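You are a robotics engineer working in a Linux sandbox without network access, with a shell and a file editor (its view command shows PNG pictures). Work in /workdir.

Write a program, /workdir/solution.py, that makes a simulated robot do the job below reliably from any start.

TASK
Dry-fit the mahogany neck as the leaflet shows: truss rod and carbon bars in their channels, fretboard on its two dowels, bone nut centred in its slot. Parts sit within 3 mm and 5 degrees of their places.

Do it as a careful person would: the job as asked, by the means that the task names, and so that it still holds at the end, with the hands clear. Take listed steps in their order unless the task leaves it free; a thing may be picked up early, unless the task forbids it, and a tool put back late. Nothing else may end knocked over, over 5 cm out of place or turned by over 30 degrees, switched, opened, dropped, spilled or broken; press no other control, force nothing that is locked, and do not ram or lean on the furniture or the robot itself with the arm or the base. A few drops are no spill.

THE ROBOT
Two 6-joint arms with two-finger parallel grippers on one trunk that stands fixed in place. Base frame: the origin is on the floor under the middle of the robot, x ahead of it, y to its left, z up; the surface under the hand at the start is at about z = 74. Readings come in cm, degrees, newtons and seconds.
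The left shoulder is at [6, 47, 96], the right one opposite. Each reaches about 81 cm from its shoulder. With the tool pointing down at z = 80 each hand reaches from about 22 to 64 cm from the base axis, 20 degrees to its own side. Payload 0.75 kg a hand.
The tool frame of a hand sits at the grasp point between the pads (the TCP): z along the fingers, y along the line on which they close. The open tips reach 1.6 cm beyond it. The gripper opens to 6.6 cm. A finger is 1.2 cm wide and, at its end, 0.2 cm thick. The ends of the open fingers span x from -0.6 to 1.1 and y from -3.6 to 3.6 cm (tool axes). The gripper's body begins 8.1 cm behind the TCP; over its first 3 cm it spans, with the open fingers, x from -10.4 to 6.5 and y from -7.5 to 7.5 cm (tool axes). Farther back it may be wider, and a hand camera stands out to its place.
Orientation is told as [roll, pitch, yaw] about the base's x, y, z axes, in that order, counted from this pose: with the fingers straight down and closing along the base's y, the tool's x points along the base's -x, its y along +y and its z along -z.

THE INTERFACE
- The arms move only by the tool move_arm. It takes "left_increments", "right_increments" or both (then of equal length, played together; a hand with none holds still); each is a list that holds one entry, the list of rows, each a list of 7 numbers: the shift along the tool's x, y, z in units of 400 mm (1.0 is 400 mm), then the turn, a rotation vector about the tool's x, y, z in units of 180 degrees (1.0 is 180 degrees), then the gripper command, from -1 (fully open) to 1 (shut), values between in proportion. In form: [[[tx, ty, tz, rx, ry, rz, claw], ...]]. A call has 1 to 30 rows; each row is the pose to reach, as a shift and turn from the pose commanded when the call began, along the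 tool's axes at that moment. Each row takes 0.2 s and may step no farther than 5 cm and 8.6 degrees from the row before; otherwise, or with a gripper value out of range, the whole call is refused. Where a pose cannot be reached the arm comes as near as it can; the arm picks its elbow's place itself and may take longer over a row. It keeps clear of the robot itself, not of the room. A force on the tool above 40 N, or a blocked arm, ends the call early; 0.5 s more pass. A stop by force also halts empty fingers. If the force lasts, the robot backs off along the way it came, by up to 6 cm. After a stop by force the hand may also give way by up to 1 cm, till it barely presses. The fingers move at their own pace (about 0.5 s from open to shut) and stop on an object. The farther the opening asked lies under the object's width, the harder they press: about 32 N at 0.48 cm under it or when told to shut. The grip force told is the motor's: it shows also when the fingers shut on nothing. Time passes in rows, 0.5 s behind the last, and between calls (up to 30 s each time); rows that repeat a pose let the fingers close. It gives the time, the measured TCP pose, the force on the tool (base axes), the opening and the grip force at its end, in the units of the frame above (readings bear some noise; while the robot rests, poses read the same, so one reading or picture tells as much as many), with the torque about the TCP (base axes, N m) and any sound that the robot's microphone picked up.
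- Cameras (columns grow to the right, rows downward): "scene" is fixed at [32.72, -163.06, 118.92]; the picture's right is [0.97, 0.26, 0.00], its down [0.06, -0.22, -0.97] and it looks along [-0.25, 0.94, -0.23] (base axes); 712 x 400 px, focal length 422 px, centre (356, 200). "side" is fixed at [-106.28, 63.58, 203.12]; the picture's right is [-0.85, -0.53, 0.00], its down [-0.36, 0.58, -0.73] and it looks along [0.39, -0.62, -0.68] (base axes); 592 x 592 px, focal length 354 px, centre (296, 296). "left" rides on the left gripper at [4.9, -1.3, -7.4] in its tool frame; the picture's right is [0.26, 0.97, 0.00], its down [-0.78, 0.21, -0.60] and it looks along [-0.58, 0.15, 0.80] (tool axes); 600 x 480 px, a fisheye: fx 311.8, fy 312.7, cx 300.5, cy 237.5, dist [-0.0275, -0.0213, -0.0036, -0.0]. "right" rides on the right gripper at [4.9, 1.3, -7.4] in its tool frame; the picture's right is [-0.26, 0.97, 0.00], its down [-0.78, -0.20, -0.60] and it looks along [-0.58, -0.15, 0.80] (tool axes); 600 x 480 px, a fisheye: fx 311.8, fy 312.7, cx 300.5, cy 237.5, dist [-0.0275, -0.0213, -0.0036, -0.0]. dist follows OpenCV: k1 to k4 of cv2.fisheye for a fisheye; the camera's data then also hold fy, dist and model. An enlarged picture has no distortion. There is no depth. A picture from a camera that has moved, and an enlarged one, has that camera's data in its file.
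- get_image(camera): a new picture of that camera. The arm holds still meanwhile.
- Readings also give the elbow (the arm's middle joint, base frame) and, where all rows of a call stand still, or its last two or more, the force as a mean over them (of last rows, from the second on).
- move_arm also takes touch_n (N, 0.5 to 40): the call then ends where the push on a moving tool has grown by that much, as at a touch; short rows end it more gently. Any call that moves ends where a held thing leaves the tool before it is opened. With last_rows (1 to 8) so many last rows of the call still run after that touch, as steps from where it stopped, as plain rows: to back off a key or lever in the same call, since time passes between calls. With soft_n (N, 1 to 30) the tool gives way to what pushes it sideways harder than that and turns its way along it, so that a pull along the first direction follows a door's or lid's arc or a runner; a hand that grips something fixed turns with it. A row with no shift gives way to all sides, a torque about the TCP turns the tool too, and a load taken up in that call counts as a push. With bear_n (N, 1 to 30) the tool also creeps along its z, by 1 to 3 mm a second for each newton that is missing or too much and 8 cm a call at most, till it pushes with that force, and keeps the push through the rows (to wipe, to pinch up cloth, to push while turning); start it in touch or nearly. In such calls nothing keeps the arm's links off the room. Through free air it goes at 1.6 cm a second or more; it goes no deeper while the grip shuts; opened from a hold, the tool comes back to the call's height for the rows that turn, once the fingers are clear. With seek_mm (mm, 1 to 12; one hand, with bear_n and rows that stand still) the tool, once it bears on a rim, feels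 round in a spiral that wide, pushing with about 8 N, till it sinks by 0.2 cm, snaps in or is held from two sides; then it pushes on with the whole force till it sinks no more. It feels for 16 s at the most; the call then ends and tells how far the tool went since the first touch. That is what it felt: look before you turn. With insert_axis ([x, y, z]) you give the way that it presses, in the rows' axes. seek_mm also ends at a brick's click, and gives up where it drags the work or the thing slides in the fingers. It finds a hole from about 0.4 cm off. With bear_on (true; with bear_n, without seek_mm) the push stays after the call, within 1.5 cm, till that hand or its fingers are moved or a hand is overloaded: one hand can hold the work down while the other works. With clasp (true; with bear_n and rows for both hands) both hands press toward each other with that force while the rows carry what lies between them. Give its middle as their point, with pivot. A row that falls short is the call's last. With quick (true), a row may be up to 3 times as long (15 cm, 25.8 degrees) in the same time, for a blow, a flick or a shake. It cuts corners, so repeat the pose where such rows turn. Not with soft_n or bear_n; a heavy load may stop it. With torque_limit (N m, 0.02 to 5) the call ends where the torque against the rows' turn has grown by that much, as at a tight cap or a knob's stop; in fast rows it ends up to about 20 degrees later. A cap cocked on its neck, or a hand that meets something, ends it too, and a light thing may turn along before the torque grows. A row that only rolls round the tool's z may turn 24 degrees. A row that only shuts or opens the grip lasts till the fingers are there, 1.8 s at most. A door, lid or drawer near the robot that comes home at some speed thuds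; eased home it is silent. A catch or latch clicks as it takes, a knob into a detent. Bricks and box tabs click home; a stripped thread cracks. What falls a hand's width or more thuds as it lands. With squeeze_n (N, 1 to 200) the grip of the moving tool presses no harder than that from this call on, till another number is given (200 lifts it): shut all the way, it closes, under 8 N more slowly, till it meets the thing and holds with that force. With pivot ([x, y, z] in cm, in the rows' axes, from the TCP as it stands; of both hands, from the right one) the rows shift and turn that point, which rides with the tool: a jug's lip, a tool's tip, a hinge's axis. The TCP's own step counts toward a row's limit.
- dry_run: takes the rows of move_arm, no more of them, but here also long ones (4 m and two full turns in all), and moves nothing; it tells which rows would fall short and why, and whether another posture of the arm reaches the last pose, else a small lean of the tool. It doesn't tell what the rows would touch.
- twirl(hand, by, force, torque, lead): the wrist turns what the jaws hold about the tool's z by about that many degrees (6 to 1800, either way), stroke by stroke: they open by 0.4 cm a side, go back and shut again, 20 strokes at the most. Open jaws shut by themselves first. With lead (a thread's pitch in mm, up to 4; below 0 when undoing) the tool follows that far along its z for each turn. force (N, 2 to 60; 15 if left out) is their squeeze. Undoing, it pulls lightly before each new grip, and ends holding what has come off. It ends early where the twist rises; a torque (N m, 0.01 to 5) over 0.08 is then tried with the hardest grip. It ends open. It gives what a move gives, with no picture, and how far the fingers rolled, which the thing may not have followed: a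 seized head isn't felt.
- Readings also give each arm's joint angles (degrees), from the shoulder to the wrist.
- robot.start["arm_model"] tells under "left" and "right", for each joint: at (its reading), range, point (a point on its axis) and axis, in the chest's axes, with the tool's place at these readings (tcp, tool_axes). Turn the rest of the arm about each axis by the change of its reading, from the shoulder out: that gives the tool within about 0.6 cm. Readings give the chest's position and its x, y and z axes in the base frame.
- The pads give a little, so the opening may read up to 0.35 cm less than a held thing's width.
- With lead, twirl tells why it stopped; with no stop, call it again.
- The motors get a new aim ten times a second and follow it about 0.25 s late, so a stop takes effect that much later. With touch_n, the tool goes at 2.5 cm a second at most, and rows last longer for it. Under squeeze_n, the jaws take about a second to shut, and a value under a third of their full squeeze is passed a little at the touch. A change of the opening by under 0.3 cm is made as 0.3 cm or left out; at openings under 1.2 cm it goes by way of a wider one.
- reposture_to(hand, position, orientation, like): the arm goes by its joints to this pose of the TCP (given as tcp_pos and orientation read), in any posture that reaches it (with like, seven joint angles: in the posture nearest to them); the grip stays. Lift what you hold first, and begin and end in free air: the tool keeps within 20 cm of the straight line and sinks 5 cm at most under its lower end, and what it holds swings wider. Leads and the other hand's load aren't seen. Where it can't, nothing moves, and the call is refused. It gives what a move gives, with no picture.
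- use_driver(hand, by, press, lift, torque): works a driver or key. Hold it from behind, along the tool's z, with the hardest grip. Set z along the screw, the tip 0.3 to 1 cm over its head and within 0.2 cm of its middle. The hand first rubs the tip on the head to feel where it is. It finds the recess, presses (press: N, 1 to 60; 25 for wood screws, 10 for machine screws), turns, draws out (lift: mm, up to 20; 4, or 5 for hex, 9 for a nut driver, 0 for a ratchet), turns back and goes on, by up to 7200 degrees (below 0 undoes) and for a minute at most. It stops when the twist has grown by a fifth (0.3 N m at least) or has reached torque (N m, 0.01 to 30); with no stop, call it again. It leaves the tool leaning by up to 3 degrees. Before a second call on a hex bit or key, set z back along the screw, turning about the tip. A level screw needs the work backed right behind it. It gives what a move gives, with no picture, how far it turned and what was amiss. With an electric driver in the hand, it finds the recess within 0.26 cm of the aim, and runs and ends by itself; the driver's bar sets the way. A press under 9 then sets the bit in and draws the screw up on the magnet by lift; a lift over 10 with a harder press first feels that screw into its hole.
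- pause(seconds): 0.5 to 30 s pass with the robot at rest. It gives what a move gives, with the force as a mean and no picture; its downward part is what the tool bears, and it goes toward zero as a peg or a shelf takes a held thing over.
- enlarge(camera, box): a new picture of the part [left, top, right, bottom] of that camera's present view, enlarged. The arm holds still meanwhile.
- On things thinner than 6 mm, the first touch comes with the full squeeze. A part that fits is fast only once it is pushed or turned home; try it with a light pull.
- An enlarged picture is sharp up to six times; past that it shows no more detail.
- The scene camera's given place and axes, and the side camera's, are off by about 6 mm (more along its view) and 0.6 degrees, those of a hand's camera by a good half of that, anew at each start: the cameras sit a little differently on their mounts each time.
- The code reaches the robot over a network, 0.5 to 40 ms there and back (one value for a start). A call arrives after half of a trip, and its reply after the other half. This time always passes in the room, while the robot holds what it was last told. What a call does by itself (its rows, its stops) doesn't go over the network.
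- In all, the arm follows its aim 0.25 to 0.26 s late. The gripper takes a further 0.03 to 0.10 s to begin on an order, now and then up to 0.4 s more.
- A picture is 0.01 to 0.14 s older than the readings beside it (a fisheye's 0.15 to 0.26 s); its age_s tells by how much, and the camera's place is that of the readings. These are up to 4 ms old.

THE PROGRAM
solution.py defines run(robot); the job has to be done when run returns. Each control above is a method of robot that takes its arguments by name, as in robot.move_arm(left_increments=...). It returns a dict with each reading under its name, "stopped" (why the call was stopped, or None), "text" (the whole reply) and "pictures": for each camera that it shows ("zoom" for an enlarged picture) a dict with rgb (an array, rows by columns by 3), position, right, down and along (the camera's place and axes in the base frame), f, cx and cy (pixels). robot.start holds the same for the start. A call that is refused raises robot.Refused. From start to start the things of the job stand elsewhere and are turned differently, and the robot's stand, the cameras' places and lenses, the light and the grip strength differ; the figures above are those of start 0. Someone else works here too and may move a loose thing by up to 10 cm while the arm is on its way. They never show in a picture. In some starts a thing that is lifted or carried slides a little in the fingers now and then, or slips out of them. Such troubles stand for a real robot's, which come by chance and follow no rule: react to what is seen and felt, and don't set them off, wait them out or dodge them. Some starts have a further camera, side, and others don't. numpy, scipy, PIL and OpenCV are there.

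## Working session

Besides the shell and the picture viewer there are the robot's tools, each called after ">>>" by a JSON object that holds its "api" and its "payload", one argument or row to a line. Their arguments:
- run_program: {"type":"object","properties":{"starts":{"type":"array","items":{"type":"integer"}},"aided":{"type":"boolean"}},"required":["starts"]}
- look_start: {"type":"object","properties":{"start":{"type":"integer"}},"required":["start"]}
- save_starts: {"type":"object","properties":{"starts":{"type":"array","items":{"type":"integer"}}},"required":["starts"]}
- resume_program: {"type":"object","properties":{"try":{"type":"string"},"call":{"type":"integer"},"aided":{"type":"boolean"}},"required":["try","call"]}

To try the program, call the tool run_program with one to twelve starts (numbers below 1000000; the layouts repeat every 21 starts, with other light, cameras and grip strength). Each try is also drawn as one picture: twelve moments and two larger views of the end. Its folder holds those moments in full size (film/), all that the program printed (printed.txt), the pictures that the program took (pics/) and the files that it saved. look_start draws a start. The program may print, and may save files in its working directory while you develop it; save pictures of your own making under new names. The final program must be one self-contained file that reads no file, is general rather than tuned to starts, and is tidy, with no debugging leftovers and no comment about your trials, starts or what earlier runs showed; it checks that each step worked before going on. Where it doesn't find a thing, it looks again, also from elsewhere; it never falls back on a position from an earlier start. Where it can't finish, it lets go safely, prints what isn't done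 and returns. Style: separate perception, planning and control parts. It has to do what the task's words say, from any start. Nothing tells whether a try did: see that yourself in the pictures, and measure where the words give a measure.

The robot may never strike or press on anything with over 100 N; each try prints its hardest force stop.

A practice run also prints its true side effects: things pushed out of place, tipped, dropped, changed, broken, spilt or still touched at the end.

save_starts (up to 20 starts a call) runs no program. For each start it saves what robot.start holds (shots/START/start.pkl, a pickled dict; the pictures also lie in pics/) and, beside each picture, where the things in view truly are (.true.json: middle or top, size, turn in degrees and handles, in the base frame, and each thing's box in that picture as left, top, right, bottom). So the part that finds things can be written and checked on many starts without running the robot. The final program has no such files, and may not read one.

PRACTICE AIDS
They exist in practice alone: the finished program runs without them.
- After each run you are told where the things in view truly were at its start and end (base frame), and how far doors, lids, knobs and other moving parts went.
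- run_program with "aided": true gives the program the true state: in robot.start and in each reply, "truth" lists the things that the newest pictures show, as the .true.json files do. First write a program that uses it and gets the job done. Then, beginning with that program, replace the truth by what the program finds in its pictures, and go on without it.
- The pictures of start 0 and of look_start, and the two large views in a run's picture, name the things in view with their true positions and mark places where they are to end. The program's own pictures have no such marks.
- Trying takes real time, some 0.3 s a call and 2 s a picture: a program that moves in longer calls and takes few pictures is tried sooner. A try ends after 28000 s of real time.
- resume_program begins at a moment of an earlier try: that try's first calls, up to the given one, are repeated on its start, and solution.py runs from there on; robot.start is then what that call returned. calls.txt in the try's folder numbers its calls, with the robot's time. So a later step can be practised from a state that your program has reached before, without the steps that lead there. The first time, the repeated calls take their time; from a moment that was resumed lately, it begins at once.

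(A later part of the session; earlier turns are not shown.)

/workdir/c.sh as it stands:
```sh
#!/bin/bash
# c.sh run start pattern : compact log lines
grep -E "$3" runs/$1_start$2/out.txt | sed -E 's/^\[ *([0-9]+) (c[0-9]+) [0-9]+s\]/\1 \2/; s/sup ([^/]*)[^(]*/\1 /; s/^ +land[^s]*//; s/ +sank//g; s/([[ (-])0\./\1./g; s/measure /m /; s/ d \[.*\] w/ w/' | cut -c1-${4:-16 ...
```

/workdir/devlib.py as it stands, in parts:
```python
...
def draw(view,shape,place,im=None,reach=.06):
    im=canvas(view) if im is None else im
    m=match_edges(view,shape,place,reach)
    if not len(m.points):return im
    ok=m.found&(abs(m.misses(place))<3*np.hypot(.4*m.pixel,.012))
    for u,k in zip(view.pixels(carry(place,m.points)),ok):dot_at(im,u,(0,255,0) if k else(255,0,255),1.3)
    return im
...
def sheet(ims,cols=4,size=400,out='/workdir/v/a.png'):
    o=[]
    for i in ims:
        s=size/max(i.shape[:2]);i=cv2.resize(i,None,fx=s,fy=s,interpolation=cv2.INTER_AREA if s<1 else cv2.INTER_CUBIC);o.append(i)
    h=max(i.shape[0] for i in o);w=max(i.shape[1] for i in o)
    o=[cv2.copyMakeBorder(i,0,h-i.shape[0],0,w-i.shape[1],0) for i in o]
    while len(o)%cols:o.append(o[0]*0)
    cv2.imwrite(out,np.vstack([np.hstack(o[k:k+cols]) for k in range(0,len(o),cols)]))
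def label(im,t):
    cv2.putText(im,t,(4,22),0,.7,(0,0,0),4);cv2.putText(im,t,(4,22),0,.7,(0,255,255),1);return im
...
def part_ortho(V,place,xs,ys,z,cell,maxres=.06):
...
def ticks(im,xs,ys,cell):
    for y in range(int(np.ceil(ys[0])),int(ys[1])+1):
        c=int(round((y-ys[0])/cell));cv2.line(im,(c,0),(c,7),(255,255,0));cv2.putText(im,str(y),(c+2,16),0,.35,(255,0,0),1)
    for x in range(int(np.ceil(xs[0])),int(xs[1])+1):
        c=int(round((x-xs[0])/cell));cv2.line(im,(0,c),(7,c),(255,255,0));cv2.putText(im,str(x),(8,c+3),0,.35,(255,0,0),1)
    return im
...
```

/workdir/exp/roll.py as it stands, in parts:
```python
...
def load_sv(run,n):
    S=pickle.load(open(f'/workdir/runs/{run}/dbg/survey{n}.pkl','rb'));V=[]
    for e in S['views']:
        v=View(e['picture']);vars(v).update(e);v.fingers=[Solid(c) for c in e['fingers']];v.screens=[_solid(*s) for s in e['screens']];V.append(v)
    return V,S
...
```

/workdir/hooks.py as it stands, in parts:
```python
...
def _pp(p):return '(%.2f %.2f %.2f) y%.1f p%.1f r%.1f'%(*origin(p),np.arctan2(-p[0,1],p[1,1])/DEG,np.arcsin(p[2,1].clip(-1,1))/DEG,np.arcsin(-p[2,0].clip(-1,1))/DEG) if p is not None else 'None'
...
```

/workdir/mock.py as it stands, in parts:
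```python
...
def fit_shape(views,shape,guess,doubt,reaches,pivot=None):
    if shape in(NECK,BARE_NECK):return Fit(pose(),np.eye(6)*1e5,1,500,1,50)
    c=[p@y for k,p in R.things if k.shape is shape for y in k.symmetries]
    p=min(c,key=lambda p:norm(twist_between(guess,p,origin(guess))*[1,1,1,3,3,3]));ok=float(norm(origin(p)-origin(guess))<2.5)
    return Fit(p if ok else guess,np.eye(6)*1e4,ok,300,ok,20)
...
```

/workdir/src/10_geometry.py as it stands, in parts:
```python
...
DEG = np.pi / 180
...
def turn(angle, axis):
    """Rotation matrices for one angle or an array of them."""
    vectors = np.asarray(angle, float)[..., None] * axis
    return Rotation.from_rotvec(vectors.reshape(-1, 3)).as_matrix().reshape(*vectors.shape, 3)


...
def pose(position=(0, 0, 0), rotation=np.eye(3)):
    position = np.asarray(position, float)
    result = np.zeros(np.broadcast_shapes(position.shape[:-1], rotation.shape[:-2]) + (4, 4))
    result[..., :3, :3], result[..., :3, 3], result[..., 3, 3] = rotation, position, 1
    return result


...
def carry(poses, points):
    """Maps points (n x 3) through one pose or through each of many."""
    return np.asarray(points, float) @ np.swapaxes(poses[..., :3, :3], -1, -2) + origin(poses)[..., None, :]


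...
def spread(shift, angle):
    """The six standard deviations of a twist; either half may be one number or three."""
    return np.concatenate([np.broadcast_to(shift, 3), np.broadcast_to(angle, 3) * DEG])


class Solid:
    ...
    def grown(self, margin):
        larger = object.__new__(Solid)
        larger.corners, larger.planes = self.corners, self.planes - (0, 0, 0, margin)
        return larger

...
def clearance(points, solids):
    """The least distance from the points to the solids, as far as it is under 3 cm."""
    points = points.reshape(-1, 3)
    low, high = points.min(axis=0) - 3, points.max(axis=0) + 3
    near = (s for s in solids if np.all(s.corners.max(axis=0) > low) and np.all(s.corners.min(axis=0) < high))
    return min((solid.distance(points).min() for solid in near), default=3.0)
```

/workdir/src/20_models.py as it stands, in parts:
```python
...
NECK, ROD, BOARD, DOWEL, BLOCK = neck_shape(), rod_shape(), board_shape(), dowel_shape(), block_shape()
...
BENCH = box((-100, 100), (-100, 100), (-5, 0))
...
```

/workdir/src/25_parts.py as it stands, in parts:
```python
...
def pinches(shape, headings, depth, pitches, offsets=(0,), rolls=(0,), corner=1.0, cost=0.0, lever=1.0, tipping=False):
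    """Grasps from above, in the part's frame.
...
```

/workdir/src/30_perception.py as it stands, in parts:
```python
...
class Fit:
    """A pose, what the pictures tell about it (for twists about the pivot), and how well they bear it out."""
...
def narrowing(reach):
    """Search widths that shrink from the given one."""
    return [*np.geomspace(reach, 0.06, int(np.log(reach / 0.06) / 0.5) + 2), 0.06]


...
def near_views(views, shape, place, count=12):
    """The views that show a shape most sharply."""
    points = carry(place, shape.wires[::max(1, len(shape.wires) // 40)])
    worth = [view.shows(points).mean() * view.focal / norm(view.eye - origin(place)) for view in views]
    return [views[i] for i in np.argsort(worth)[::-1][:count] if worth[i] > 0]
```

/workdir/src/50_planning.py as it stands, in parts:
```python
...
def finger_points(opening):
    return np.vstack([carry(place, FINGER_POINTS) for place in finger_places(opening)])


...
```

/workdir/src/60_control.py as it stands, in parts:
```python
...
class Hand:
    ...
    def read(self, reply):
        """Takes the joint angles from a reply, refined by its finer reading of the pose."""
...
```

```bash
cd /workdir; sed -n '/^\[386/,/^\[394/p' runs/043_start148/out.txt | cut -c1-260; grep -nE "^ *(155[89]|156[0-3])\b" runs/043_start148/calls.txt | cut -c1-400; sed -n '/^\[357/,/^\[359/p' runs/043_start148/out.txt | cut -c1-260
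```

```text
[386 c1532 3069s] measure fretboard sup 0.96/2514 x 0.94/1499 (-6.64 -9.44 2.26) y-0.6 p2.0 r-19.9 d [-0.05 0.04 -0.03][-0.1 -2.3 -0.2] w 6.61 T[-6.6 -9.4 2.2] y0 t20
      land 22/21 53/58 20/13 21/-4 21/10 23/11 15/-5 22/-28 13/18 4/13      land 14/6 8/4
[387 c1545 3087s] gripped 4.97 30N
[388 c1551 3106s]   look left n2 sup 0.75/273 x 0.85/53 d [ 0.02 -0.02  0.03 -0.05  0.09  0.01] [0.18] eye [-14.  10.  26.]
[389 c1556 3118s]   look left n3 sup 0.75/386 x 0.98/85 d [ 0.06  0.13 -0.01 -0.11  0.26 -0.05] [0.16] eye [ 5. 24. 20.]
[390 c1558 3120s]   look right n2 sup 1.00/99 x 1.00/3 d [ 0.01 -0.03 -0.    0.04  0.01  0.06] [0.15] eye [ 1. -6. 15.]
[391 c1558 3122s] measure fretboard sup 0.92/1611 x 0.90/963 (-0.22 -8.99 4.80) y-0.5 p1.8 r0.1 d [-0.07 -0.34 -0.25][3.6 -0.4 -0.2] w 4.93 T[-0.2 -9.1 4.7] y0 t2
      land 32/28
[392 c1560 3128s] HALT right  [-15.9, -12.9, 8.7] ['right hand out of reach, approached as far as the arm can'] tip [0.89 -6.93 11.72]
Setback: the right arm stopped: right hand out of reach, approached as far as the arm can.
[393 c1563 3133s] HALT right row 7 (right hand): the held thing left the tool; the commanded pose is now the meas [2.8, 2.1, -1.0] [] tip [-6.84 -8.35 3.12]
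[394 c1578 3155s]   look right n3 sup 0.66/438 x 0.80/40 d [ 0.06  0.04  0.06 -0.01  0.24  0.01] [0.18] eye [ -1. -26.  27.]
1558:1558 2448.3 s enlarge
1559:1559 2451.3 s move_arm
1560:1560 2452.5 s move_arm
1561:1561 2453.4 s move_arm
1562:1562 2454.7 s move_arm
1563:1563 2457.6 s move_arm
[357 c1402 2835s] measure fretboard sup 0.90/1185 x 0.87/646 (-0.29 -8.30 4.54) y-0.9 p-1.4 r-0.3 d [0.01 -0.01 -0.04][-0.2 -0.3 -0.7] w 4.97 T[-0.3 -8.4 4.5] y-1 t2
      land 61/14 36/-55 16/14 13/18 15/38
[358 c1407 2849s] HALT right row 8 (right hand): the held thing left the tool; the commanded pose is now the meas [4.1, 3.0, -0.7] [] tip [-0.13 -7.95 4.43]
Setback: the right arm stopped: stopped in row 8 (right hand): the held thing left the tool; the commanded pose is now the measured one.
[359 c1424 2872s]   look right n3 sup 0.68/469 x 1.00/34 d [ 0.07  0.06  0.05 -0.05  0.16  0.03] [0.18] eye [ -1. -26.  27.]
```

```bash
cd /workdir; export OPENBLAS_NUM_THREADS=1; cat dev.py | head -40; python3 - <<'E'
import pickle,numpy as np
for n in (357,386,391):
    d=pickle.load(open(f'runs/043_start148/dbg/{n}.pkl','rb'))
    print(n,[np.degrees(v['q']).round(1).tolist() for v in d['views'][:1]])
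E
cat runs/043_start148/printed.txt | tail -5; ls runs/043_start148/pics | tail -3; cat src/40_calibration.py
```

```text
# offline helpers: exec(open('dev.py').read())
import glob,pickle,time,sys,json,os
for _f in sorted(glob.glob('/workdir/src/*.py')):exec(compile(open(_f).read(),_f,'exec'))
exec(open('/workdir/devlib.py').read())
def _pp(p):return '(%.2f %.2f %.2f) y%.1f p%.1f r%.1f'%(*origin(p),np.arctan2(-p[0,1],p[1,1])/DEG,np.arcsin(p[2,1].clip(-1,1))/DEG,np.arcsin(-p[2,0].clip(-1,1))/DEG) if p is not None else 'None'
357 [[38.9, 62.1, 38.9, 14.9, 65.6, 125.7]]
386 [[46.7, 38.2, 87.9, 5.4, 24.6, 130.8]]
391 [[38.6, 62.5, 37.1, 14.5, 68.2, 125.9]]
989_right.png
990_zoom.json
990_zoom.png
# ======================================================================================================
# Calibration: the arms' kinematics, and how the true pose of a hand follows from its readings
# ======================================================================================================
JOINTS = [0, 1, 3, 4, 5, 6]


class Linkage:
    """The ideal kinematics of an arm with a spherical wrist, in the base frame."""

    def __init__(self, model, chest):
        points, axes = np.array(model["point"])[JOINTS] + chest, np.array(model["axis"])[JOINTS]
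        tool = frame(np.array(model["tcp"]) + chest, *model["tool_axes"])
        self.shoulder, self.crank = points[1], 0.0
        self.upper, self.fore, self.hand = norm(np.diff([*points[[1, 2, 4]], origin(tool)], axis=0))
        q = self.inverse(tool)
        self.signs = np.sign(dot(self.chain(q)[2], axes))
        self.crank = q[1] - self.signs[1] * model["at"][1] * DEG

    def chain(self, q):
        """The tool's pose, and a point on and the direction of each joint's axis."""
        swing = turn(q[..., 0], Z)
        forearm = swing @ turn(q[..., 1] + q[..., 2], Y)
        rolled = forearm @ turn(q[..., 3], Z)
        tool = rolled @ turn(q[..., 4], Y) @ turn(q[..., 5], Z)
        elbow = self.shoulder + self.upper * (swing @ turn(q[..., 1] + self.crank, Y))[..., 2]
        wrist = elbow + self.fore * forearm[..., 2]
        points = np.broadcast_arrays(self.shoulder, self.shoulder, elbow, wrist, wrist, wrist)
        axes = swing[..., 2], swing[..., 1], swing[..., 1], forearm[..., 2], rolled[..., 1], tool[..., 2]
        return pose(wrist + self.hand * tool[..., 2], tool), np.stack(points, axis=-2), np.stack(axes, axis=-2)

    def forward(self, q):
        return self.chain(q)[0]

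    def jacobian(self, q):
        tool, points, axes = self.chain(q)
        return np.hstack([np.cross(axes, origin(tool) - points), axes]).T

    def inverse(self, tool):
        """Joint angles with the elbow up and the wrist bent down; a pose too far away gets a straight elbow."""
        way = origin(tool) - self.hand * tool[..., :3, 2] - self.shoulder
        swing = np.arctan2(way[..., 1], way[..., 0])
        cosine = (dot(way, way) - self.upper ** 2 - self.fore ** 2) / (2 * self.upper * self.fore)
        bend = np.arccos(np.clip(cosine, -1, 1))
        lean = np.arctan2(norm(way[..., :2]), way[..., 2])
        lean = lean - np.arctan2(self.fore * np.sin(bend), self.upper + self.fore * cosine.clip(-1, 1))
        rest = turn(-lean - bend, Y) @ turn(-swing, Z) @ tool[..., :3, :3]
        wrist = (np.arctan2(rest[..., 1, 2], rest[..., 0, 2]), np.arccos(rest[..., 2, 2].clip(-1, 1)),
                 np.arctan2(rest[..., 2, 1], -rest[..., 2, 0]))
        return np.stack([swing, lean - self.crank, bend + self.crank, *wrist], axis=-1)


class Calibration:
    """Maps joint readings to the true tool pose in the neck frame, and learns from every look at the neck.

    The model has a base pose, joint offsets, sag under gravity and a tool offset. What it leaves over is
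    interpolated between looks from similar postures. Old looks count less, since the neck may get nudged.
    """
    PRIOR = np.r_[spread((8, 8, 0.7), (0.4, 0.4, 8)), spread(2.5 * DEG, 2.5), np.array([0.4, 0.4, 2, 2]) * DEG / 40,
                  spread(0.08, 0.15)]
    LOCAL = np.diag(spread(0.05, 0.1) ** 2)
    NOISE = np.diag(spread(0.012, 0.03) ** 2)
    AGEING = np.diag(spread(0.012, 0.02) ** 2)

    def __init__(self, linkage, base):
        self.linkage, self.base = linkage, base
        self.values, self.covariance = np.zeros(len(self.PRIOR)), np.diag(self.PRIOR ** 2)
        self.postures, self.tools, self.errors, self.weights = np.zeros((0, 6)), [], [], np.zeros((0, 6))

    def mounting(self, values=None):
        values = self.values if values is None else values
        return twisted(self.base, values[:6], point(self.base, self.linkage.shoulder))

    def slack(self, q, values):
        tool, points, axes = self.linkage.chain(q)
        arms = np.cross(axes, point(tool, (0, 0, -10))[..., None, :] - points)[..., 2]
        return values[6:12] - arms * np.r_[0, values[12:16], 0]

    def modelled(self, q, values):
        tool = self.linkage.forward(q + self.slack(q, values))
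        return self.mounting(values) @ tool @ twisted(np.eye(4), values[16:], np.zeros(3))

    def kinship(self, q):
        apart = (q[..., None, :] - self.postures) / (np.array([20, 20, 25, 35, 35, 60]) * DEG)
        return np.exp(-0.5 * dot(apart, apart))

    def tool(self, q):
        tool = self.modelled(q, self.values)
        return twisted(tool, self.kinship(q) @ self.weights @ self.LOCAL, origin(tool))

    def joints(self, tool, rounds=4):
        """The readings at which the tool truly has these poses."""
        back = inverse(self.mounting())
        wanted = self.linkage.inverse(back @ tool)
        q = wanted - self.values[6:12]
        for _ in range(rounds):
            q = q + (wanted - self.linkage.inverse(back @ self.tool(q)) + np.pi) % (2 * np.pi) - np.pi
        return q

    def slopes(self, q):
        tool = self.modelled(q, self.values)
        return np.stack([twist_between(tool, self.modelled(q, self.values + step), origin(tool)) / step.sum()
                         for step in np.diag(self.PRIOR * 1e-3)], axis=-1)

    def doubt(self, q):
        """The covariance of the tool's pose, for twists about the TCP."""
        slopes = self.slopes(q)
        return slopes @ self.covariance @ slopes.T + 2 * self.LOCAL

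    def learn(self, q, tool, covariance):
        self.postures = np.vstack([self.postures, q])
        self.tools.append(tool)
        self.errors = [error + self.AGEING for error in self.errors] + [covariance + self.NOISE]
        if len(self.tools) > 50:
            spare = np.triu(self.kinship(self.postures), 1).sum(axis=1).argmax()
            self.postures = np.delete(self.postures, spare, axis=0)
            del self.tools[spare], self.errors[spare]
        trust = np.linalg.inv(np.kron(self.kinship(self.postures), self.LOCAL) + block_diag(*self.errors))
        for last in (False, False, False, True):
            modelled = self.modelled(self.postures, self.values)
            misses = twist_between(modelled, np.array(self.tools), origin(modelled)).ravel()
            if last:
                self.weights = (trust @ misses).reshape(-1, 6)
                return
            slopes = self.slopes(self.postures).reshape(len(misses), -1)
            self.covariance = np.linalg.inv(slopes.T @ trust @ slopes + np.diag(self.PRIOR ** -2))
            self.values = self.values + self.covariance @ (slopes.T @ trust @ misses - self.values / self.PRIOR ** 2)
```

```bash
cd /workdir; export OPENBLAS_NUM_THREADS=1; cat exp/roll.py | head -20; cat devlib.py | head -60; for s in 128 134 139 148 154 175; do ls runs/043_start$s/dbg | grep survey | tr '\n' ' '; echo; done
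```

```text
exec(open('/workdir/dev.py').read())
def load_sv(run,n):
    S=pickle.load(open(f'/workdir/runs/{run}/dbg/survey{n}.pkl','rb'));V=[]
    for e in S['views']:
        v=View(e['picture']);vars(v).update(e);v.fingers=[Solid(c) for c in e['fingers']];v.screens=[_solid(*s) for s in e['screens']];V.append(v)
    return V,S
if __name__=='__main__':
  g=pose((3.85,-7.17,3.45),turn(-14.7*DEG,Z)@turn(-1.6*DEG,X))
  sets=[load_sv('042_start110',n)[0] for n in(2,3)]
  for V in sets:
    for v in V:v.screens=[s.grown(-.13) for s in NECK.solids]
  sets=[near_views(V,BOARD,g) for V in sets]+[load_dbg('042_start110',311)[0]]
  for V in sets:
    for name,d,rolls in(('tight',spread(.3,1),(0,6,12,20)),('loose',spread(.3,(2,8,1)),(0,-12,12,24))):
        for r in rolls:
            t=time.time();f=fit_shape(V,BOARD,g@pose(rotation=turn(r*DEG,Y)),d,narrowing(.4));print(name,r,'q%.2f m%.0f'%(f.quality,f.merit),_pp(f.place),'%.1fs'%(time.time()-t))
    print()
np.set_printoptions(precision=3,suppress=True,linewidth=190)
def dot_at(im,u,col,r=1.2):
    if np.all(abs(u)<5000):cv2.circle(im,tuple(int(v) for v in np.round(u*16)),int(r*16),col,-1,cv2.LINE_AA,4)
def canvas(view):return np.ascontiguousarray(view.picture['rgb'][...,::-1]).copy()
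def draw(view,shape,place,im=None,reach=.06):
    im=canvas(view) if im is None else im
    m=match_edges(view,shape,place,reach)
    if not len(m.points):return im
    ok=m.found&(abs(m.misses(place))<3*np.hypot(.4*m.pixel,.012))
    for u,k in zip(view.pixels(carry(place,m.points)),ok):dot_at(im,u,(0,255,0) if k else(255,0,255),1.3)
    return im
def wire(view,solids,im=None,col=(0,255,255)):
    im=canvas(view) if im is None else im
    for s in solids:
        for u in view.pixels(s.wires(.15)):dot_at(im,u,col,.7)
    return im
def sheet(ims,cols=4,size=400,out='/workdir/v/a.png'):
    o=[]
    for i in ims:
        s=size/max(i.shape[:2]);i=cv2.resize(i,None,fx=s,fy=s,interpolation=cv2.INTER_AREA if s<1 else cv2.INTER_CUBIC);o.append(i)
    h=max(i.shape[0] for i in o);w=max(i.shape[1] for i in o)
    o=[cv2.copyMakeBorder(i,0,h-i.shape[0],0,w-i.shape[1],0) for i in o]
    while len(o)%cols:o.append(o[0]*0)
    cv2.imwrite(out,np.vstack([np.hstack(o[k:k+cols]) for k in range(0,len(o),cols)]))
def label(im,t):
    cv2.putText(im,t,(4,22),0,.7,(0,0,0),4);cv2.putText(im,t,(4,22),0,.7,(0,255,255),1);return im
def tw(t):return np.r_[t[:3],t[3:]/DEG]
def load_survey(d):
    S=pickle.load(open(glob.glob(f'/workdir/runs/{d}*/survey.pkl')[0],'rb'));V=[]
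    for e in S['views']:
        v=View(e['picture']);vars(v).update(e);v.fingers=[Solid(c) for c in e['fingers']];V.append(v)
    return S,V
def part_ortho(V,place,xs,ys,z,cell,maxres=.06):
    import warnings;warnings.simplefilter('ignore')
    G0=plane_grid(xs,ys,z,cell);GG=carry(place,G0.reshape(-1,3)).reshape(G0.shape);out=[];FF=[finger_free(v) for v in V]
    for k in range(0,GG.shape[1],200):
        G=GG[:,k:k+200];st=[np.full(G.shape,np.nan,np.float32)]
        C=G[::5,::5]
        for v,ff in zip(V,FF):
            res=norm(C-v.eye)/v.focal/(unit(v.eye-C)@place[:3,2])
            if not((res<maxres)&(res>0)).any():continue
            ok=v.shows(C.reshape(-1,3)).reshape(C.shape[:2])&(res<maxres)&(res>0)
            if not ok.any():continue
            px=v.pixels(G).astype(np.float32)
            ok=np.kron(ok,np.ones((5,5),bool))[:G.shape[0],:G.shape[1]]&(cv2.remap(ff,px,None,cv2.INTER_NEAREST)>0)
            c=v.colours(px,.3);c[~ok]=np.nan;st.append(c)
        out.append(np.nanmedian(np.array(st),0))
    return np.nan_to_num(np.hstack(out)).clip(0,255).astype(np.uint8)[...,::-1].copy()
def ticks(im,xs,ys,cell):
    for y in range(int(np.ceil(ys[0])),int(ys[1])+1):
        c=int(round((y-ys[0])/cell));cv2.line(im,(c,0),(c,7),(255,255,0));cv2.putText(im,str(y),(c+2,16),0,.35,(255,0,0),1)
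    for x in range(int(np.ceil(xs[0])),int(xs[1])+1):
        c=int(round((x-xs[0])/cell));cv2.line(im,(0,c),(7,c),(255,255,0));cv2.putText(im,str(x),(8,c+3),0,.35,(255,0,0),1)
    return im
def _solid(c,p):
    s=object.__new__(Solid);s.corners,s.planes=c,p;return s
def load_dbg(d,n):
    S=pickle.load(open(glob.glob(f'/workdir/runs/{d}*/dbg/{n:03d}.pkl')[0],'rb'));V=[]
    for e in S['views']:
        v=View(e['picture']);vars(v).update(e);v.fingers=[Solid(c) for c in e['fingers']];v.screens=[_solid(*s) for s in e['screens']];V.append(v)
survey1.pkl survey2.pkl survey3.pkl survey4.pkl survey5.pkl survey6.pkl survey7.pkl survey8.pkl survey9.pkl 
survey1.pkl survey2.pkl survey3.pkl survey4.pkl survey5.pkl survey6.pkl survey7.pkl survey8.pkl survey9.pkl 
survey1.pkl survey2.pkl survey3.pkl survey4.pkl survey5.pkl survey6.pkl survey7.pkl survey8.pkl survey9.pkl 
survey1.pkl survey2.pkl survey3.pkl survey4.pkl survey5.pkl survey6.pkl survey7.pkl survey8.pkl survey9.pkl 
survey1.pkl survey2.pkl survey3.pkl survey4.pkl survey5.pkl survey6.pkl survey7.pkl survey8.pkl survey9.pkl 
survey1.pkl survey2.pkl survey3.pkl survey4.pkl survey5.pkl survey6.pkl survey7.pkl survey8.pkl survey9.pkl 
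```

```bash
cd /workdir; export OPENBLAS_NUM_THREADS=1; cat > exp/top.py <<'E'
exec(open('/workdir/exp/roll.py').read().split("if __name__")[0])
ims=[]
for a in sys.argv[1:]:
    run,n=a.split(':');V,S=load_sv(run,int(n))
    for v in V:v.screens=[]
    im=part_ortho(V,pose(),(-19,19),(-40,35),1.5,.1,.12)
    ims.append(label(ticks(im,(-19,19),(-40,35),.1)*1,a[4:]))
sheet(ims,2,750)
E
python3 exp/top.py 043_start128:9 043_start134:9 043_start139:9 043_start148:9 043_start154:9 043_start175:9
```

```text
(no output)
```

View /workdir/v/a.png

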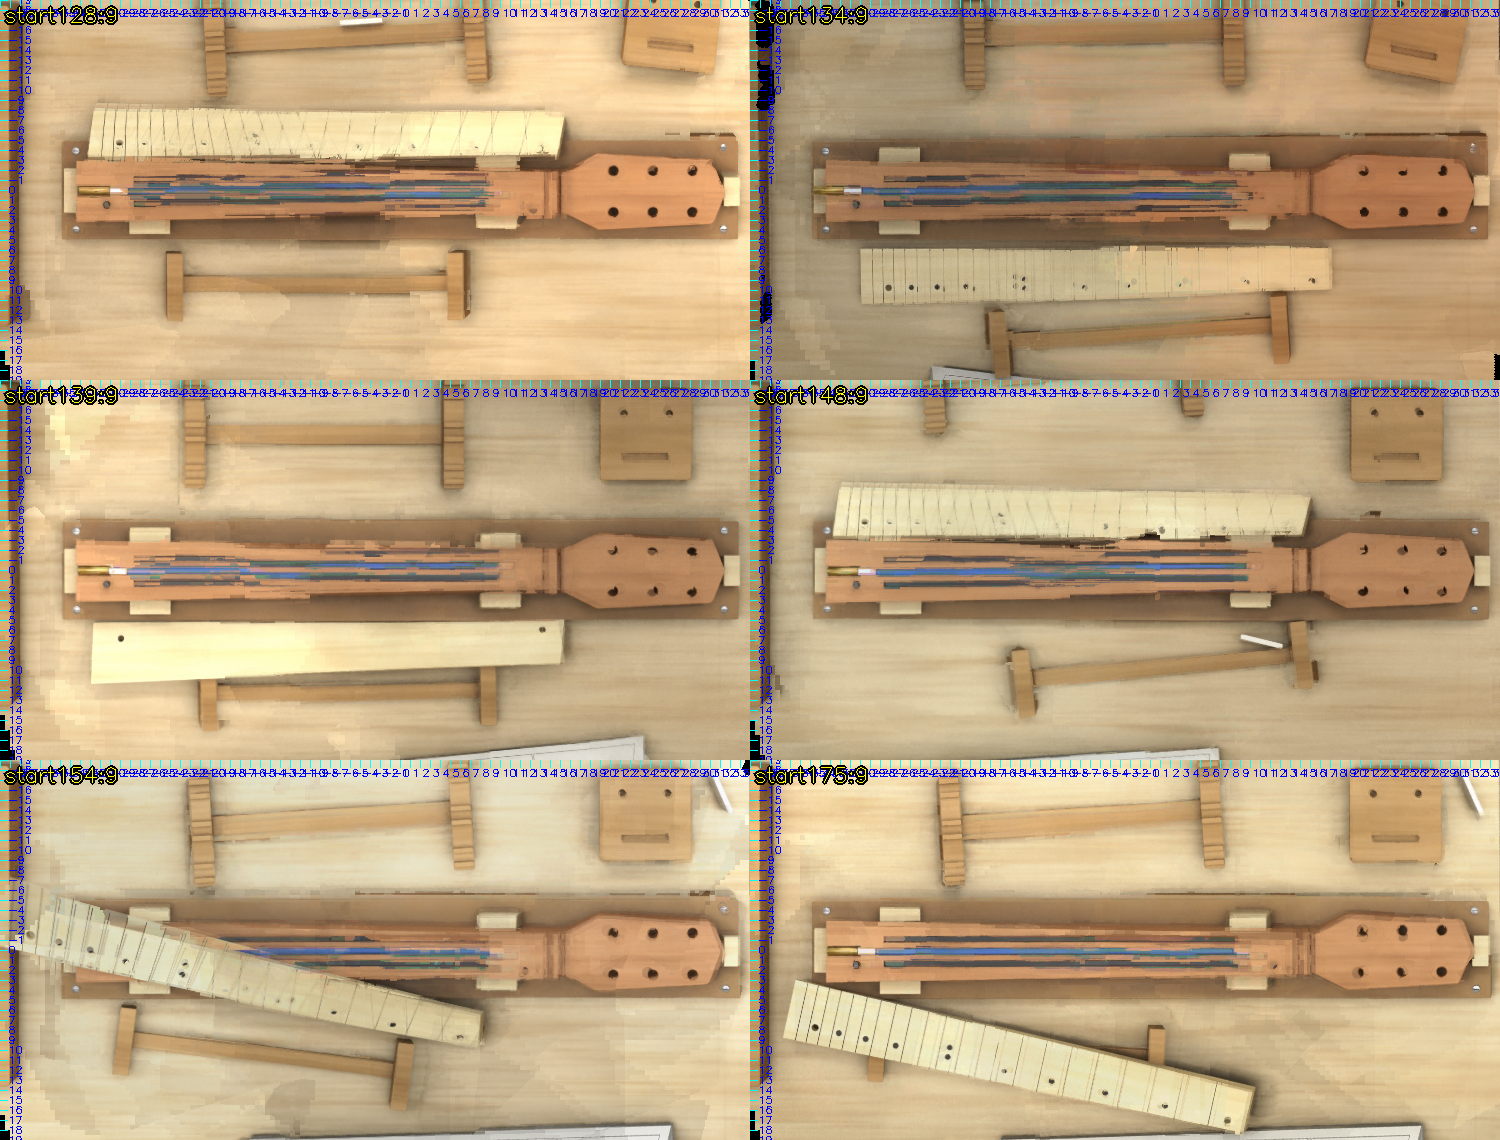

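```bash
cd /workdir; ./c.sh 043 175 'DROP|Setb|HALT|(found|measure|plan) fret|gripped [045]\.[0-4]' 200 | sed -n 4,30p; grep -A1 -E "plan fretboard right" -A3 runs/043_start175/out.txt | grep land | cut -c1-200
```

```text
75 c287 found fretboard (11.99 -13.23 1.70) y3.8 p0.0 r5.5
Setback: the truss rod is not seated.
143 c567 found fretboard (11.92 -13.29 1.71) y3.8 p0.1 r1.5
193 c740 gripped .39 29N
221 c851 gripped .39 29N
269 c1031 gripped .46 29N
291 c1116 gripped .46 29N
316 c1230 m fretboard .99 (10.48 -13.39 1.73) y-1.9 p0.3 r0.5 w 2.99 T[10.5 -13.4 1.7] y-2 t0
319 c1252 m fretboard .97 (10.51 -13.52 1.81) y-2.2 p0.2 r-.2 w 2.99 T[10.5 -13.5 1.7] y-2 t0
322 c1267 m fretboard .96 (10.57 -13.65 1.83) y-2.7 p0.1 r-.5 w 2.99 T[10.6 -13.7 1.7] y-3 t0
325 c1285 m fretboard .91 (11.15 -13.40 1.93) y-12.8 p0.5 r0.7 w 6.58 T[11.3 -13.5 1.7] y-13 t0
328 c1303 m fretboard .94 (10.85 -13.42 1.84) y-14.5 p0.0 r0.7 w 6.60 T[10.9 -13.4 1.7] y-14 t0
329 c1303 plan fretboard right cost 11.4 tip [-.01 -22.76 -.65] z [.17 .17 -.97] y [.98 0 .17] q [-6 66 38 7 68 98] [-5 34 97 9 39 102] to (.00 -12.42 3.85) y-22.0
331 c1308 m fretboard .99 (10.86 -13.41 1.78) y-14.6 p0.2 r0.7 w 6.60 T[10.9 -13.4 1.7] y-14 t0
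332 c1320 HALT right row 8 (right hand): the force on the tool passed its limit at 40 N (the readings are [-5.2, .8, 3.0] [] tip [5.08 -35.42 1.61]
Setback: the right arm stopped: stopped in row 8 (right hand): the force on the tool passed its limit at 40 N (the readings are from after the stop); the commanded pose is now the measured one.
350 c1416 found fretboard (10.87 -13.41 1.69) y-14.4 p0.0 r0.9
356 c1426 plan fretboard right cost 11.8 tip [0 -23.1 -.79] z [.2 0 -.98] y [.98 0 .2] q [-3 66 37 -4 69 106] [0 34 95 -9 42 120] to (.00 -12.41 3.85) y-22.0
358 c1431 m fretboard .98 (10.86 -13.45 1.75) y-14.5 p0.2 r0.5 w 6.60 T[10.9 -13.4 1.7] y-14 t0
359 c1452 gripped .00 22N
Setback: the right hand has lost its part.
377 c1551 found fretboard (10.04 -13.24 1.74) y-1.8 p0.0 r0.9
385 c1579 m fretboard .90 (10.90 -12.96 1.95) y-11.1 p0.5 r0.8 w 6.58 T[11 -13 1.7] y-11 t0
388 c1595 m fretboard .91 (10.73 -12.97 1.84) y-12.6 p0.1 r0.7 w 6.58 T[10.7 -13 1.7] y-13 t0
389 c1595 plan fretboard NONE
390 c1595 plan fretboard NONE
Setback: the fretboard is out of reach.
      land 24/-18 37/-27 18/28 15/7 24/9 16/1 6/5      land 8/-61 3/-57 1/-53 3/-52
      land 33/52 22/-7 16/-16 16/-12 15/15 10/-22 13/11      land 6/-23 7/-20 16/-7 12/-10 13/-10 13/-10 13/-9 11/-9 14/-9 14/-8 14/-8 14/-10 14/-8
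      land 16/2 6/-8      land 5/-89 3/-82
```

```bash
cd /workdir; export OPENBLAS_NUM_THREADS=1; cat > exp/t154.py <<'E'
exec(open('/workdir/exp/roll.py').read().split("if __name__")[0])
for n in (3,9):
    V,S=load_sv('043_start154',n)
    for v in V:v.screens=[s.grown(-.13) for s in NECK.solids]
    g=pose((2.55,-14.9,3.5),turn(-13.9*DEG,Z)@turn(-5*DEG,X))
    near=near_views(V,BOARD,g)
    for r in (-10,0,10,20):
        f=Fit(g@pose(rotation=turn(r*DEG,Y)),None)
        for k in range(3):
            t=time.time();f=fit_shape(near,BOARD,f.place,spread(.3,(4,8,1)),narrowing(.4));print(n,r,k,'q%.2f m%.0f'%(f.quality,f.merit),_pp(f.place),'%.1fs'%(time.time()-t))
sheet([draw(v,BOARD,f.place) for v in near[:6]],3,520)
E
python3 exp/t154.py
```

```text
3 -10 0 q0.93 m6634 (2.54 -14.97 3.48) y-13.7 p-6.0 r21.7 0.5s
3 -10 1 q0.93 m6648 (2.54 -14.97 3.48) y-13.7 p-6.0 r21.9 0.5s
3 -10 2 q0.93 m6648 (2.54 -14.97 3.48) y-13.7 p-6.0 r21.9 0.5s
3 0 0 q0.93 m6640 (2.54 -14.97 3.48) y-13.7 p-6.0 r21.8 0.5s
3 0 1 q0.93 m6648 (2.54 -14.97 3.48) y-13.7 p-6.0 r21.9 0.5s
3 0 2 q0.93 m6648 (2.54 -14.97 3.48) y-13.7 p-6.0 r21.9 0.5s
3 10 0 q0.93 m6650 (2.54 -14.97 3.48) y-13.7 p-6.0 r21.8 0.5s
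3 10 1 q0.93 m6648 (2.54 -14.97 3.48) y-13.7 p-6.0 r21.9 0.5s
3 10 2 q0.93 m6648 (2.54 -14.97 3.48) y-13.7 p-6.0 r21.9 0.5s
3 20 0 q0.93 m6648 (2.54 -14.97 3.48) y-13.7 p-6.0 r21.9 0.5s
3 20 1 q0.93 m6648 (2.54 -14.97 3.48) y-13.7 p-6.0 r21.9 0.5s
3 20 2 q0.93 m6648 (2.54 -14.97 3.48) y-13.7 p-6.0 r21.9 0.5s
9 -10 0 q0.92 m6009 (2.52 -14.92 3.52) y-13.7 p-5.9 r21.5 0.4s
9 -10 1 q0.92 m5989 (2.52 -14.92 3.52) y-13.7 p-5.9 r21.7 0.4s
9 -10 2 q0.92 m5983 (2.52 -14.92 3.52) y-13.7 p-5.9 r21.7 0.4s
9 0 0 q0.92 m5990 (2.52 -14.92 3.52) y-13.7 p-5.9 r21.6 0.4s
9 0 1 q0.92 m5989 (2.52 -14.92 3.52) y-13.7 p-5.9 r21.7 0.4s
9 0 2 q0.92 m5989 (2.52 -14.92 3.52) y-13.7 p-5.9 r21.7 0.4s
9 10 0 q0.92 m5980 (2.52 -14.92 3.52) y-13.7 p-5.9 r21.6 0.4s
9 10 1 q0.92 m5984 (2.52 -14.92 3.52) y-13.7 p-5.9 r21.7 0.4s
9 10 2 q0.92 m5989 (2.52 -14.92 3.52) y-13.7 p-5.9 r21.7 0.4s
9 20 0 q0.92 m5994 (2.52 -14.92 3.52) y-13.7 p-5.9 r21.7 0.4s
9 20 1 q0.92 m5989 (2.52 -14.92 3.52) y-13.7 p-5.9 r21.7 0.4s
9 20 2 q0.92 m5984 (2.52 -14.92 3.52) y-13.7 p-5.9 r21.7 0.4s
```

```bash
cd /workdir; export OPENBLAS_NUM_THREADS=1; cat > exp/tlean.py <<'E'
exec(open('/workdir/dev.py').read())
P=pose((-5.6,-7.9,1.61),turn(-30.8*DEG,Y))
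print(carry(P,BOARD.corners).round(2))
for r in (-13,-10,-8,-5,-3,0,3,5,8):
  out=[]
  for d in (.3,.4,.5):
    g=pinches(BOARD,[0],d,[0],[0],[r]);t=P@g['tool'][0];w=g['width'][0]
    o=[]
    for m in (0,.5,1.):
        F=carry(t,finger_points(w+m));o.append('%.2f/%.2f'%(clearance(F,[BENCH]),clearance(F,NECK.solids)))
    out.append(' '.join(o))
  print(r,'tool z',t[:3,2].round(2),' | '.join(out))
E
python3 exp/tlean.py
```

```text
[[ -7.94 -31.4   -0.13]
 [ -8.24 -31.4    0.38]
 [ -2.96 -31.4    2.84]
 [ -3.26 -31.4    3.35]
 [ -7.29  15.6    0.25]
 [ -7.6   15.6    0.77]
 [ -3.6   15.6    2.45]
 [ -3.91  15.6    2.97]]
-13 tool z [ 0.69  0.   -0.72] -0.80/0.78 -0.97/0.60 -1.14/0.42 | -0.88/0.73 -1.05/0.55 -1.23/0.37 | -0.97/0.68 -1.14/0.50 -1.31/0.32
-10 tool z [ 0.65  0.   -0.76] -0.55/0.78 -0.72/0.59 -0.88/0.40 | -0.64/0.73 -0.80/0.54 -0.96/0.35 | -0.72/0.67 -0.89/0.48 -1.05/0.30
-8 tool z [ 0.63  0.   -0.78] -0.39/0.77 -0.55/0.58 -0.71/0.38 | -0.48/0.72 -0.64/0.53 -0.79/0.33 | -0.56/0.67 -0.72/0.48 -0.88/0.28
-5 tool z [ 0.58  0.   -0.81] -0.16/0.77 -0.30/0.56 -0.45/0.36 | -0.24/0.72 -0.39/0.51 -0.53/0.31 | -0.33/0.67 -0.47/0.46 -0.62/0.26
-3 tool z [ 0.56  0.   -0.83] 0.00/0.76 -0.14/0.56 -0.28/0.35 | -0.09/0.71 -0.22/0.51 -0.36/0.30 | -0.17/0.66 -0.31/0.45 -0.45/0.25
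0 tool z [ 0.51  0.   -0.86] 0.24/0.76 0.11/0.55 -0.02/0.33 | 0.15/0.71 0.02/0.49 -0.11/0.28 | 0.06/0.66 -0.06/0.44 -0.19/0.23
3 tool z [ 0.47  0.   -0.88] 0.24/0.62 0.13/0.40 0.01/0.18 | 0.16/0.57 0.04/0.35 -0.08/0.13 | 0.07/0.52 -0.05/0.30 -0.16/0.08
5 tool z [ 0.44  0.   -0.9 ] 0.25/0.53 0.14/0.30 0.03/0.08 | 0.16/0.48 0.05/0.25 -0.06/0.03 | 0.08/0.42 -0.03/0.20 -0.14/-0.03
8 tool z [ 0.39  0.   -0.92] 0.26/0.37 0.16/0.14 0.06/-0.08 | 0.17/0.32 0.07/0.09 -0.02/-0.13 | 0.08/0.26 -0.01/0.04 -0.11/-0.18
```

```bash
cd /workdir; for d in runs/04[23]_start* runs/039_start*; do awk -v d=$d '/measure truss/{m=$0; getline; o=$0} /plan carbon/{if(m){sub(/.*measure truss rod sup /,"",m); sub(/ d \[.*\] w/," w",m); sub(/.*OFFSETS/,"",o); print substr(d,6), m, o; m=""; exit}}' $d/out.txt; done | sed -E 's/([[ (-])0\./\1./g' | cut -c1-170
```

```text
042_start107 .94/334 x .88/17 (-.01 -10.28 2.65) y-.0 p0.1 r-.0 w 1.62 T[0 -10.4 2.6] y0 t0  [0 .1 .06] [-.01 .1 -.04]
042_start108 .99/313 x 1.00/14 (.01 -10.37 2.61) y-.0 p0.0 r0.0 w 1.65 T[-.1 -10.4 2.6] y0 t0  [.01 .01 -.02] [0 .01 -.05]
042_start110 .96/341 x .81/16 (-.02 -10.18 2.67) y-.0 p0.1 r0.0 w 1.65 T[0 -10.4 2.6] y0 t0  [-.02 .21 .06] [-.03 .21 -.02]
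042_start112 .99/411 x 1.00/16 (.03 -10.40 2.60) y-.1 p-.0 r-.1 w 1.61 T[0 -10.4 2.6] y0 t0  [.05 -.02 -.05] [.01 -.02 -.05]
042_start115 .99/211 x .91/11 (.05 -10.39 2.63) y-.0 p-.0 r0.0 w 1.62 T[0 -10.4 2.6] y0 t0  [.06 -.01 -.02] [.05 -.01 -.02]
042_start117 .99/299 x .92/13 (.03 -10.38 2.61) y0.0 p0.0 r-.0 w 1.63 T[0 -10.4 2.6] y0 t0  [.02 0 -.03] [.04 0 -.05]
042_start121 .98/338 x .94/16 (-.00 -10.31 2.64) y0.1 p0.1 r0.0 w 1.62 T[0 -10.4 2.6] y0 t0  [-.02 .07 .02] [.02 .07 -.04]
042_start123 1.00/341 x 1.00/16 (-.01 -10.32 2.64) y-.0 p0.1 r-.0 w 1.63 T[0 -10.4 2.6] y0 t0  [0 .06 .02] [-.02 .06 -.03]
042_start125 1.00/317 x 1.00/15 (.02 -10.39 2.61) y-.1 p0.0 r-.0 w 1.63 T[0 -10.4 2.6] y0 t0  [.05 -.01 -.03] [0 -.01 -.05]
042_start130 .99/297 x .94/16 (-.01 -10.37 2.62) y-.0 p0.0 r0.0 w 1.62 T[0 -10.4 2.6] y0 t0  [-.01 .01 -.01] [-.01 .01 -.04]
042_start133 .99/302 x 1.00/16 (-.01 -10.37 2.61) y-.1 p-.0 r-.1 w 1.63 T[0 -10.4 2.6] y0 t0  [.01 .01 -.04] [-.03 .01 -.03]
043_start126 .95/342 x .94/16 (.01 -10.30 2.66) y0.0 p0.1 r-.0 w 1.62 T[0 -10.4 2.6] y0 t0  [.01 .08 .06] [.01 .08 -.03]
043_start128 1.00/293 x 1.00/14 (-.02 -10.40 2.63) y-.0 p0.0 r-.0 w 1.65 T[-.1 -10.4 3.1] y0 t180 old  [-.02 -.02 -.01] [-.03 -.02 -.03]
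043_start129 .91/253 x .92/12 (-.03 -10.31 2.67) y0.0 p0.1 r0.1 w 1.62 T[0 -10.5 2.6] y0 t0  [-.04 .07 .06] [-.02 .07 -.01]
043_start131 .98/169 x .86/14 (.07 -10.60 2.61) y0.3 p0.1 r-.2 w 2.00 T[.1 -10.6 2.6] y0 t0  [-.03 -.22 .01] [.16 -.22 -.08]
043_start132 1.00/371 x .93/14 (.02 -10.40 2.62) y0.0 p-.0 r-.0 w 1.62 T[0 -10.4 2.6] y0 t0  [.01 -.02 -.04] [.02 -.02 -.03]
043_start134 .79/274 x .94/18 (.01 -10.56 2.71) y-.0 p-.3 r-.1 w 1.99 T[0 -11.9 2.6] y0 t0  [.03 -.19 -.06] [0 -.19 .15]
043_start139 .99/173 x .94/17 (-.02 -10.56 2.69) y0.1 p0.1 r0.0 w 2.00 T[0 -10.5 2.6] y0 t0  [.01 -.18 0] [-.05 -.18 .09]
043_start148 .99/278 x .93/14 (-.00 -10.61 2.61) y-.1 p-.0 r-.0 w 6.61 T[0 -10.6 2.6] y0 t0  [.03 -.23 -.05] [-.03 -.23 -.03]
043_start154 .96/163 x .88/16 (.06 -10.60 2.59) y0.1 p0.0 r0.0 w 2.01 T[0 -10.6 2.6] y0 t0  [.01 -.22 -.05] [.09 -.22 -.06]
043_start175 .97/154 x .88/16 (.05 -10.62 2.61) y0.1 p-.0 r-.2 w 2.00 T[0 -10.6 2.6] y0 t0  [.02 -.24 -.06] [.07 -.24 -.03]
039_start105 .92/347 x .81/16 (-.04 -10.30 2.68) y0.0 p0.0 r0.1 w 1.64 T[0 -10.4 2.6] y0 t0  [-.04 .08 .05] [-.03 .08 .01]
039_start109 .92/298 x .94/16 (-.00 -10.36 2.63) y-.0 p0.1 r0.0 w 1.63 T[0 -10.4 2.6] y0 t0  [.01 .02 .01] [-.01 .02 -.03]
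039_start111 1.00/282 x 1.00/15 (-.01 -10.52 2.62) y-.1 p-.0 r-.0 w 1.64 T[0 -10.5 2.6] y0 t0  [.03 -.14 -.04] [-.04 -.14 -.03]
039_start113 .84/307 x .85/13 (-.04 -10.25 2.67) y0.0 p0.1 r0.1 w 1.64 T[0 -10.4 2.6] y0 t0  [-.05 .13 .07] [-.03 .13 -.02]
039_start114 .90/347 x 1.00/16 (-.02 -10.33 2.67) y-.0 p0.1 r0.0 w 1.63 T[0 -10.4 2.6] y0 t0  [-.01 .05 .05] [-.03 .05 -.01]
039_start116 1.00/313 x 1.00/16 (.02 -10.39 2.60) y0.0 p0.0 r0.0 w 1.64 T[0 -10.4 2.6] y0 t0  [.01 -.01 -.03] [.03 -.01 -.06]
039_start118 .92/234 x .92/12 (.02 -10.37 2.62) y-.0 p0.1 r0.1 w 1.62 T[0 -10.4 2.6] y0 t0  [.02 .01 0] [.01 .01 -.04]
039_start119 .99/297 x .94/16 (.05 -10.39 2.61) y0.1 p0.0 r-.1 w 1.62 T[0 -10.4 2.6] y0 t0  [.03 -.01 -.04] [.07 -.01 -.05]
039_start120 .99/352 x .94/16 (-.02 -10.30 2.64) y-.1 p0.1 r-.0 w 1.66 T[0 -10.4 2.6] y0 t0  [.01 .08 .03] [-.04 .09 -.05]
039_start122 .98/341 x 1.00/16 (.00 -10.30 2.66) y-.0 p0.1 r-.0 w 1.63 T[0 -10.4 2.6] y0 t0  [.01 .08 .05] [0 .08 -.02]
039_start124 .97/325 x .94/16 (-.00 -10.32 2.63) y0.0 p0.1 r-.0 w 1.64 T[0 -10.4 2.6] y0 t0  [-.01 .06 .03] [.01 .06 -.06]
```

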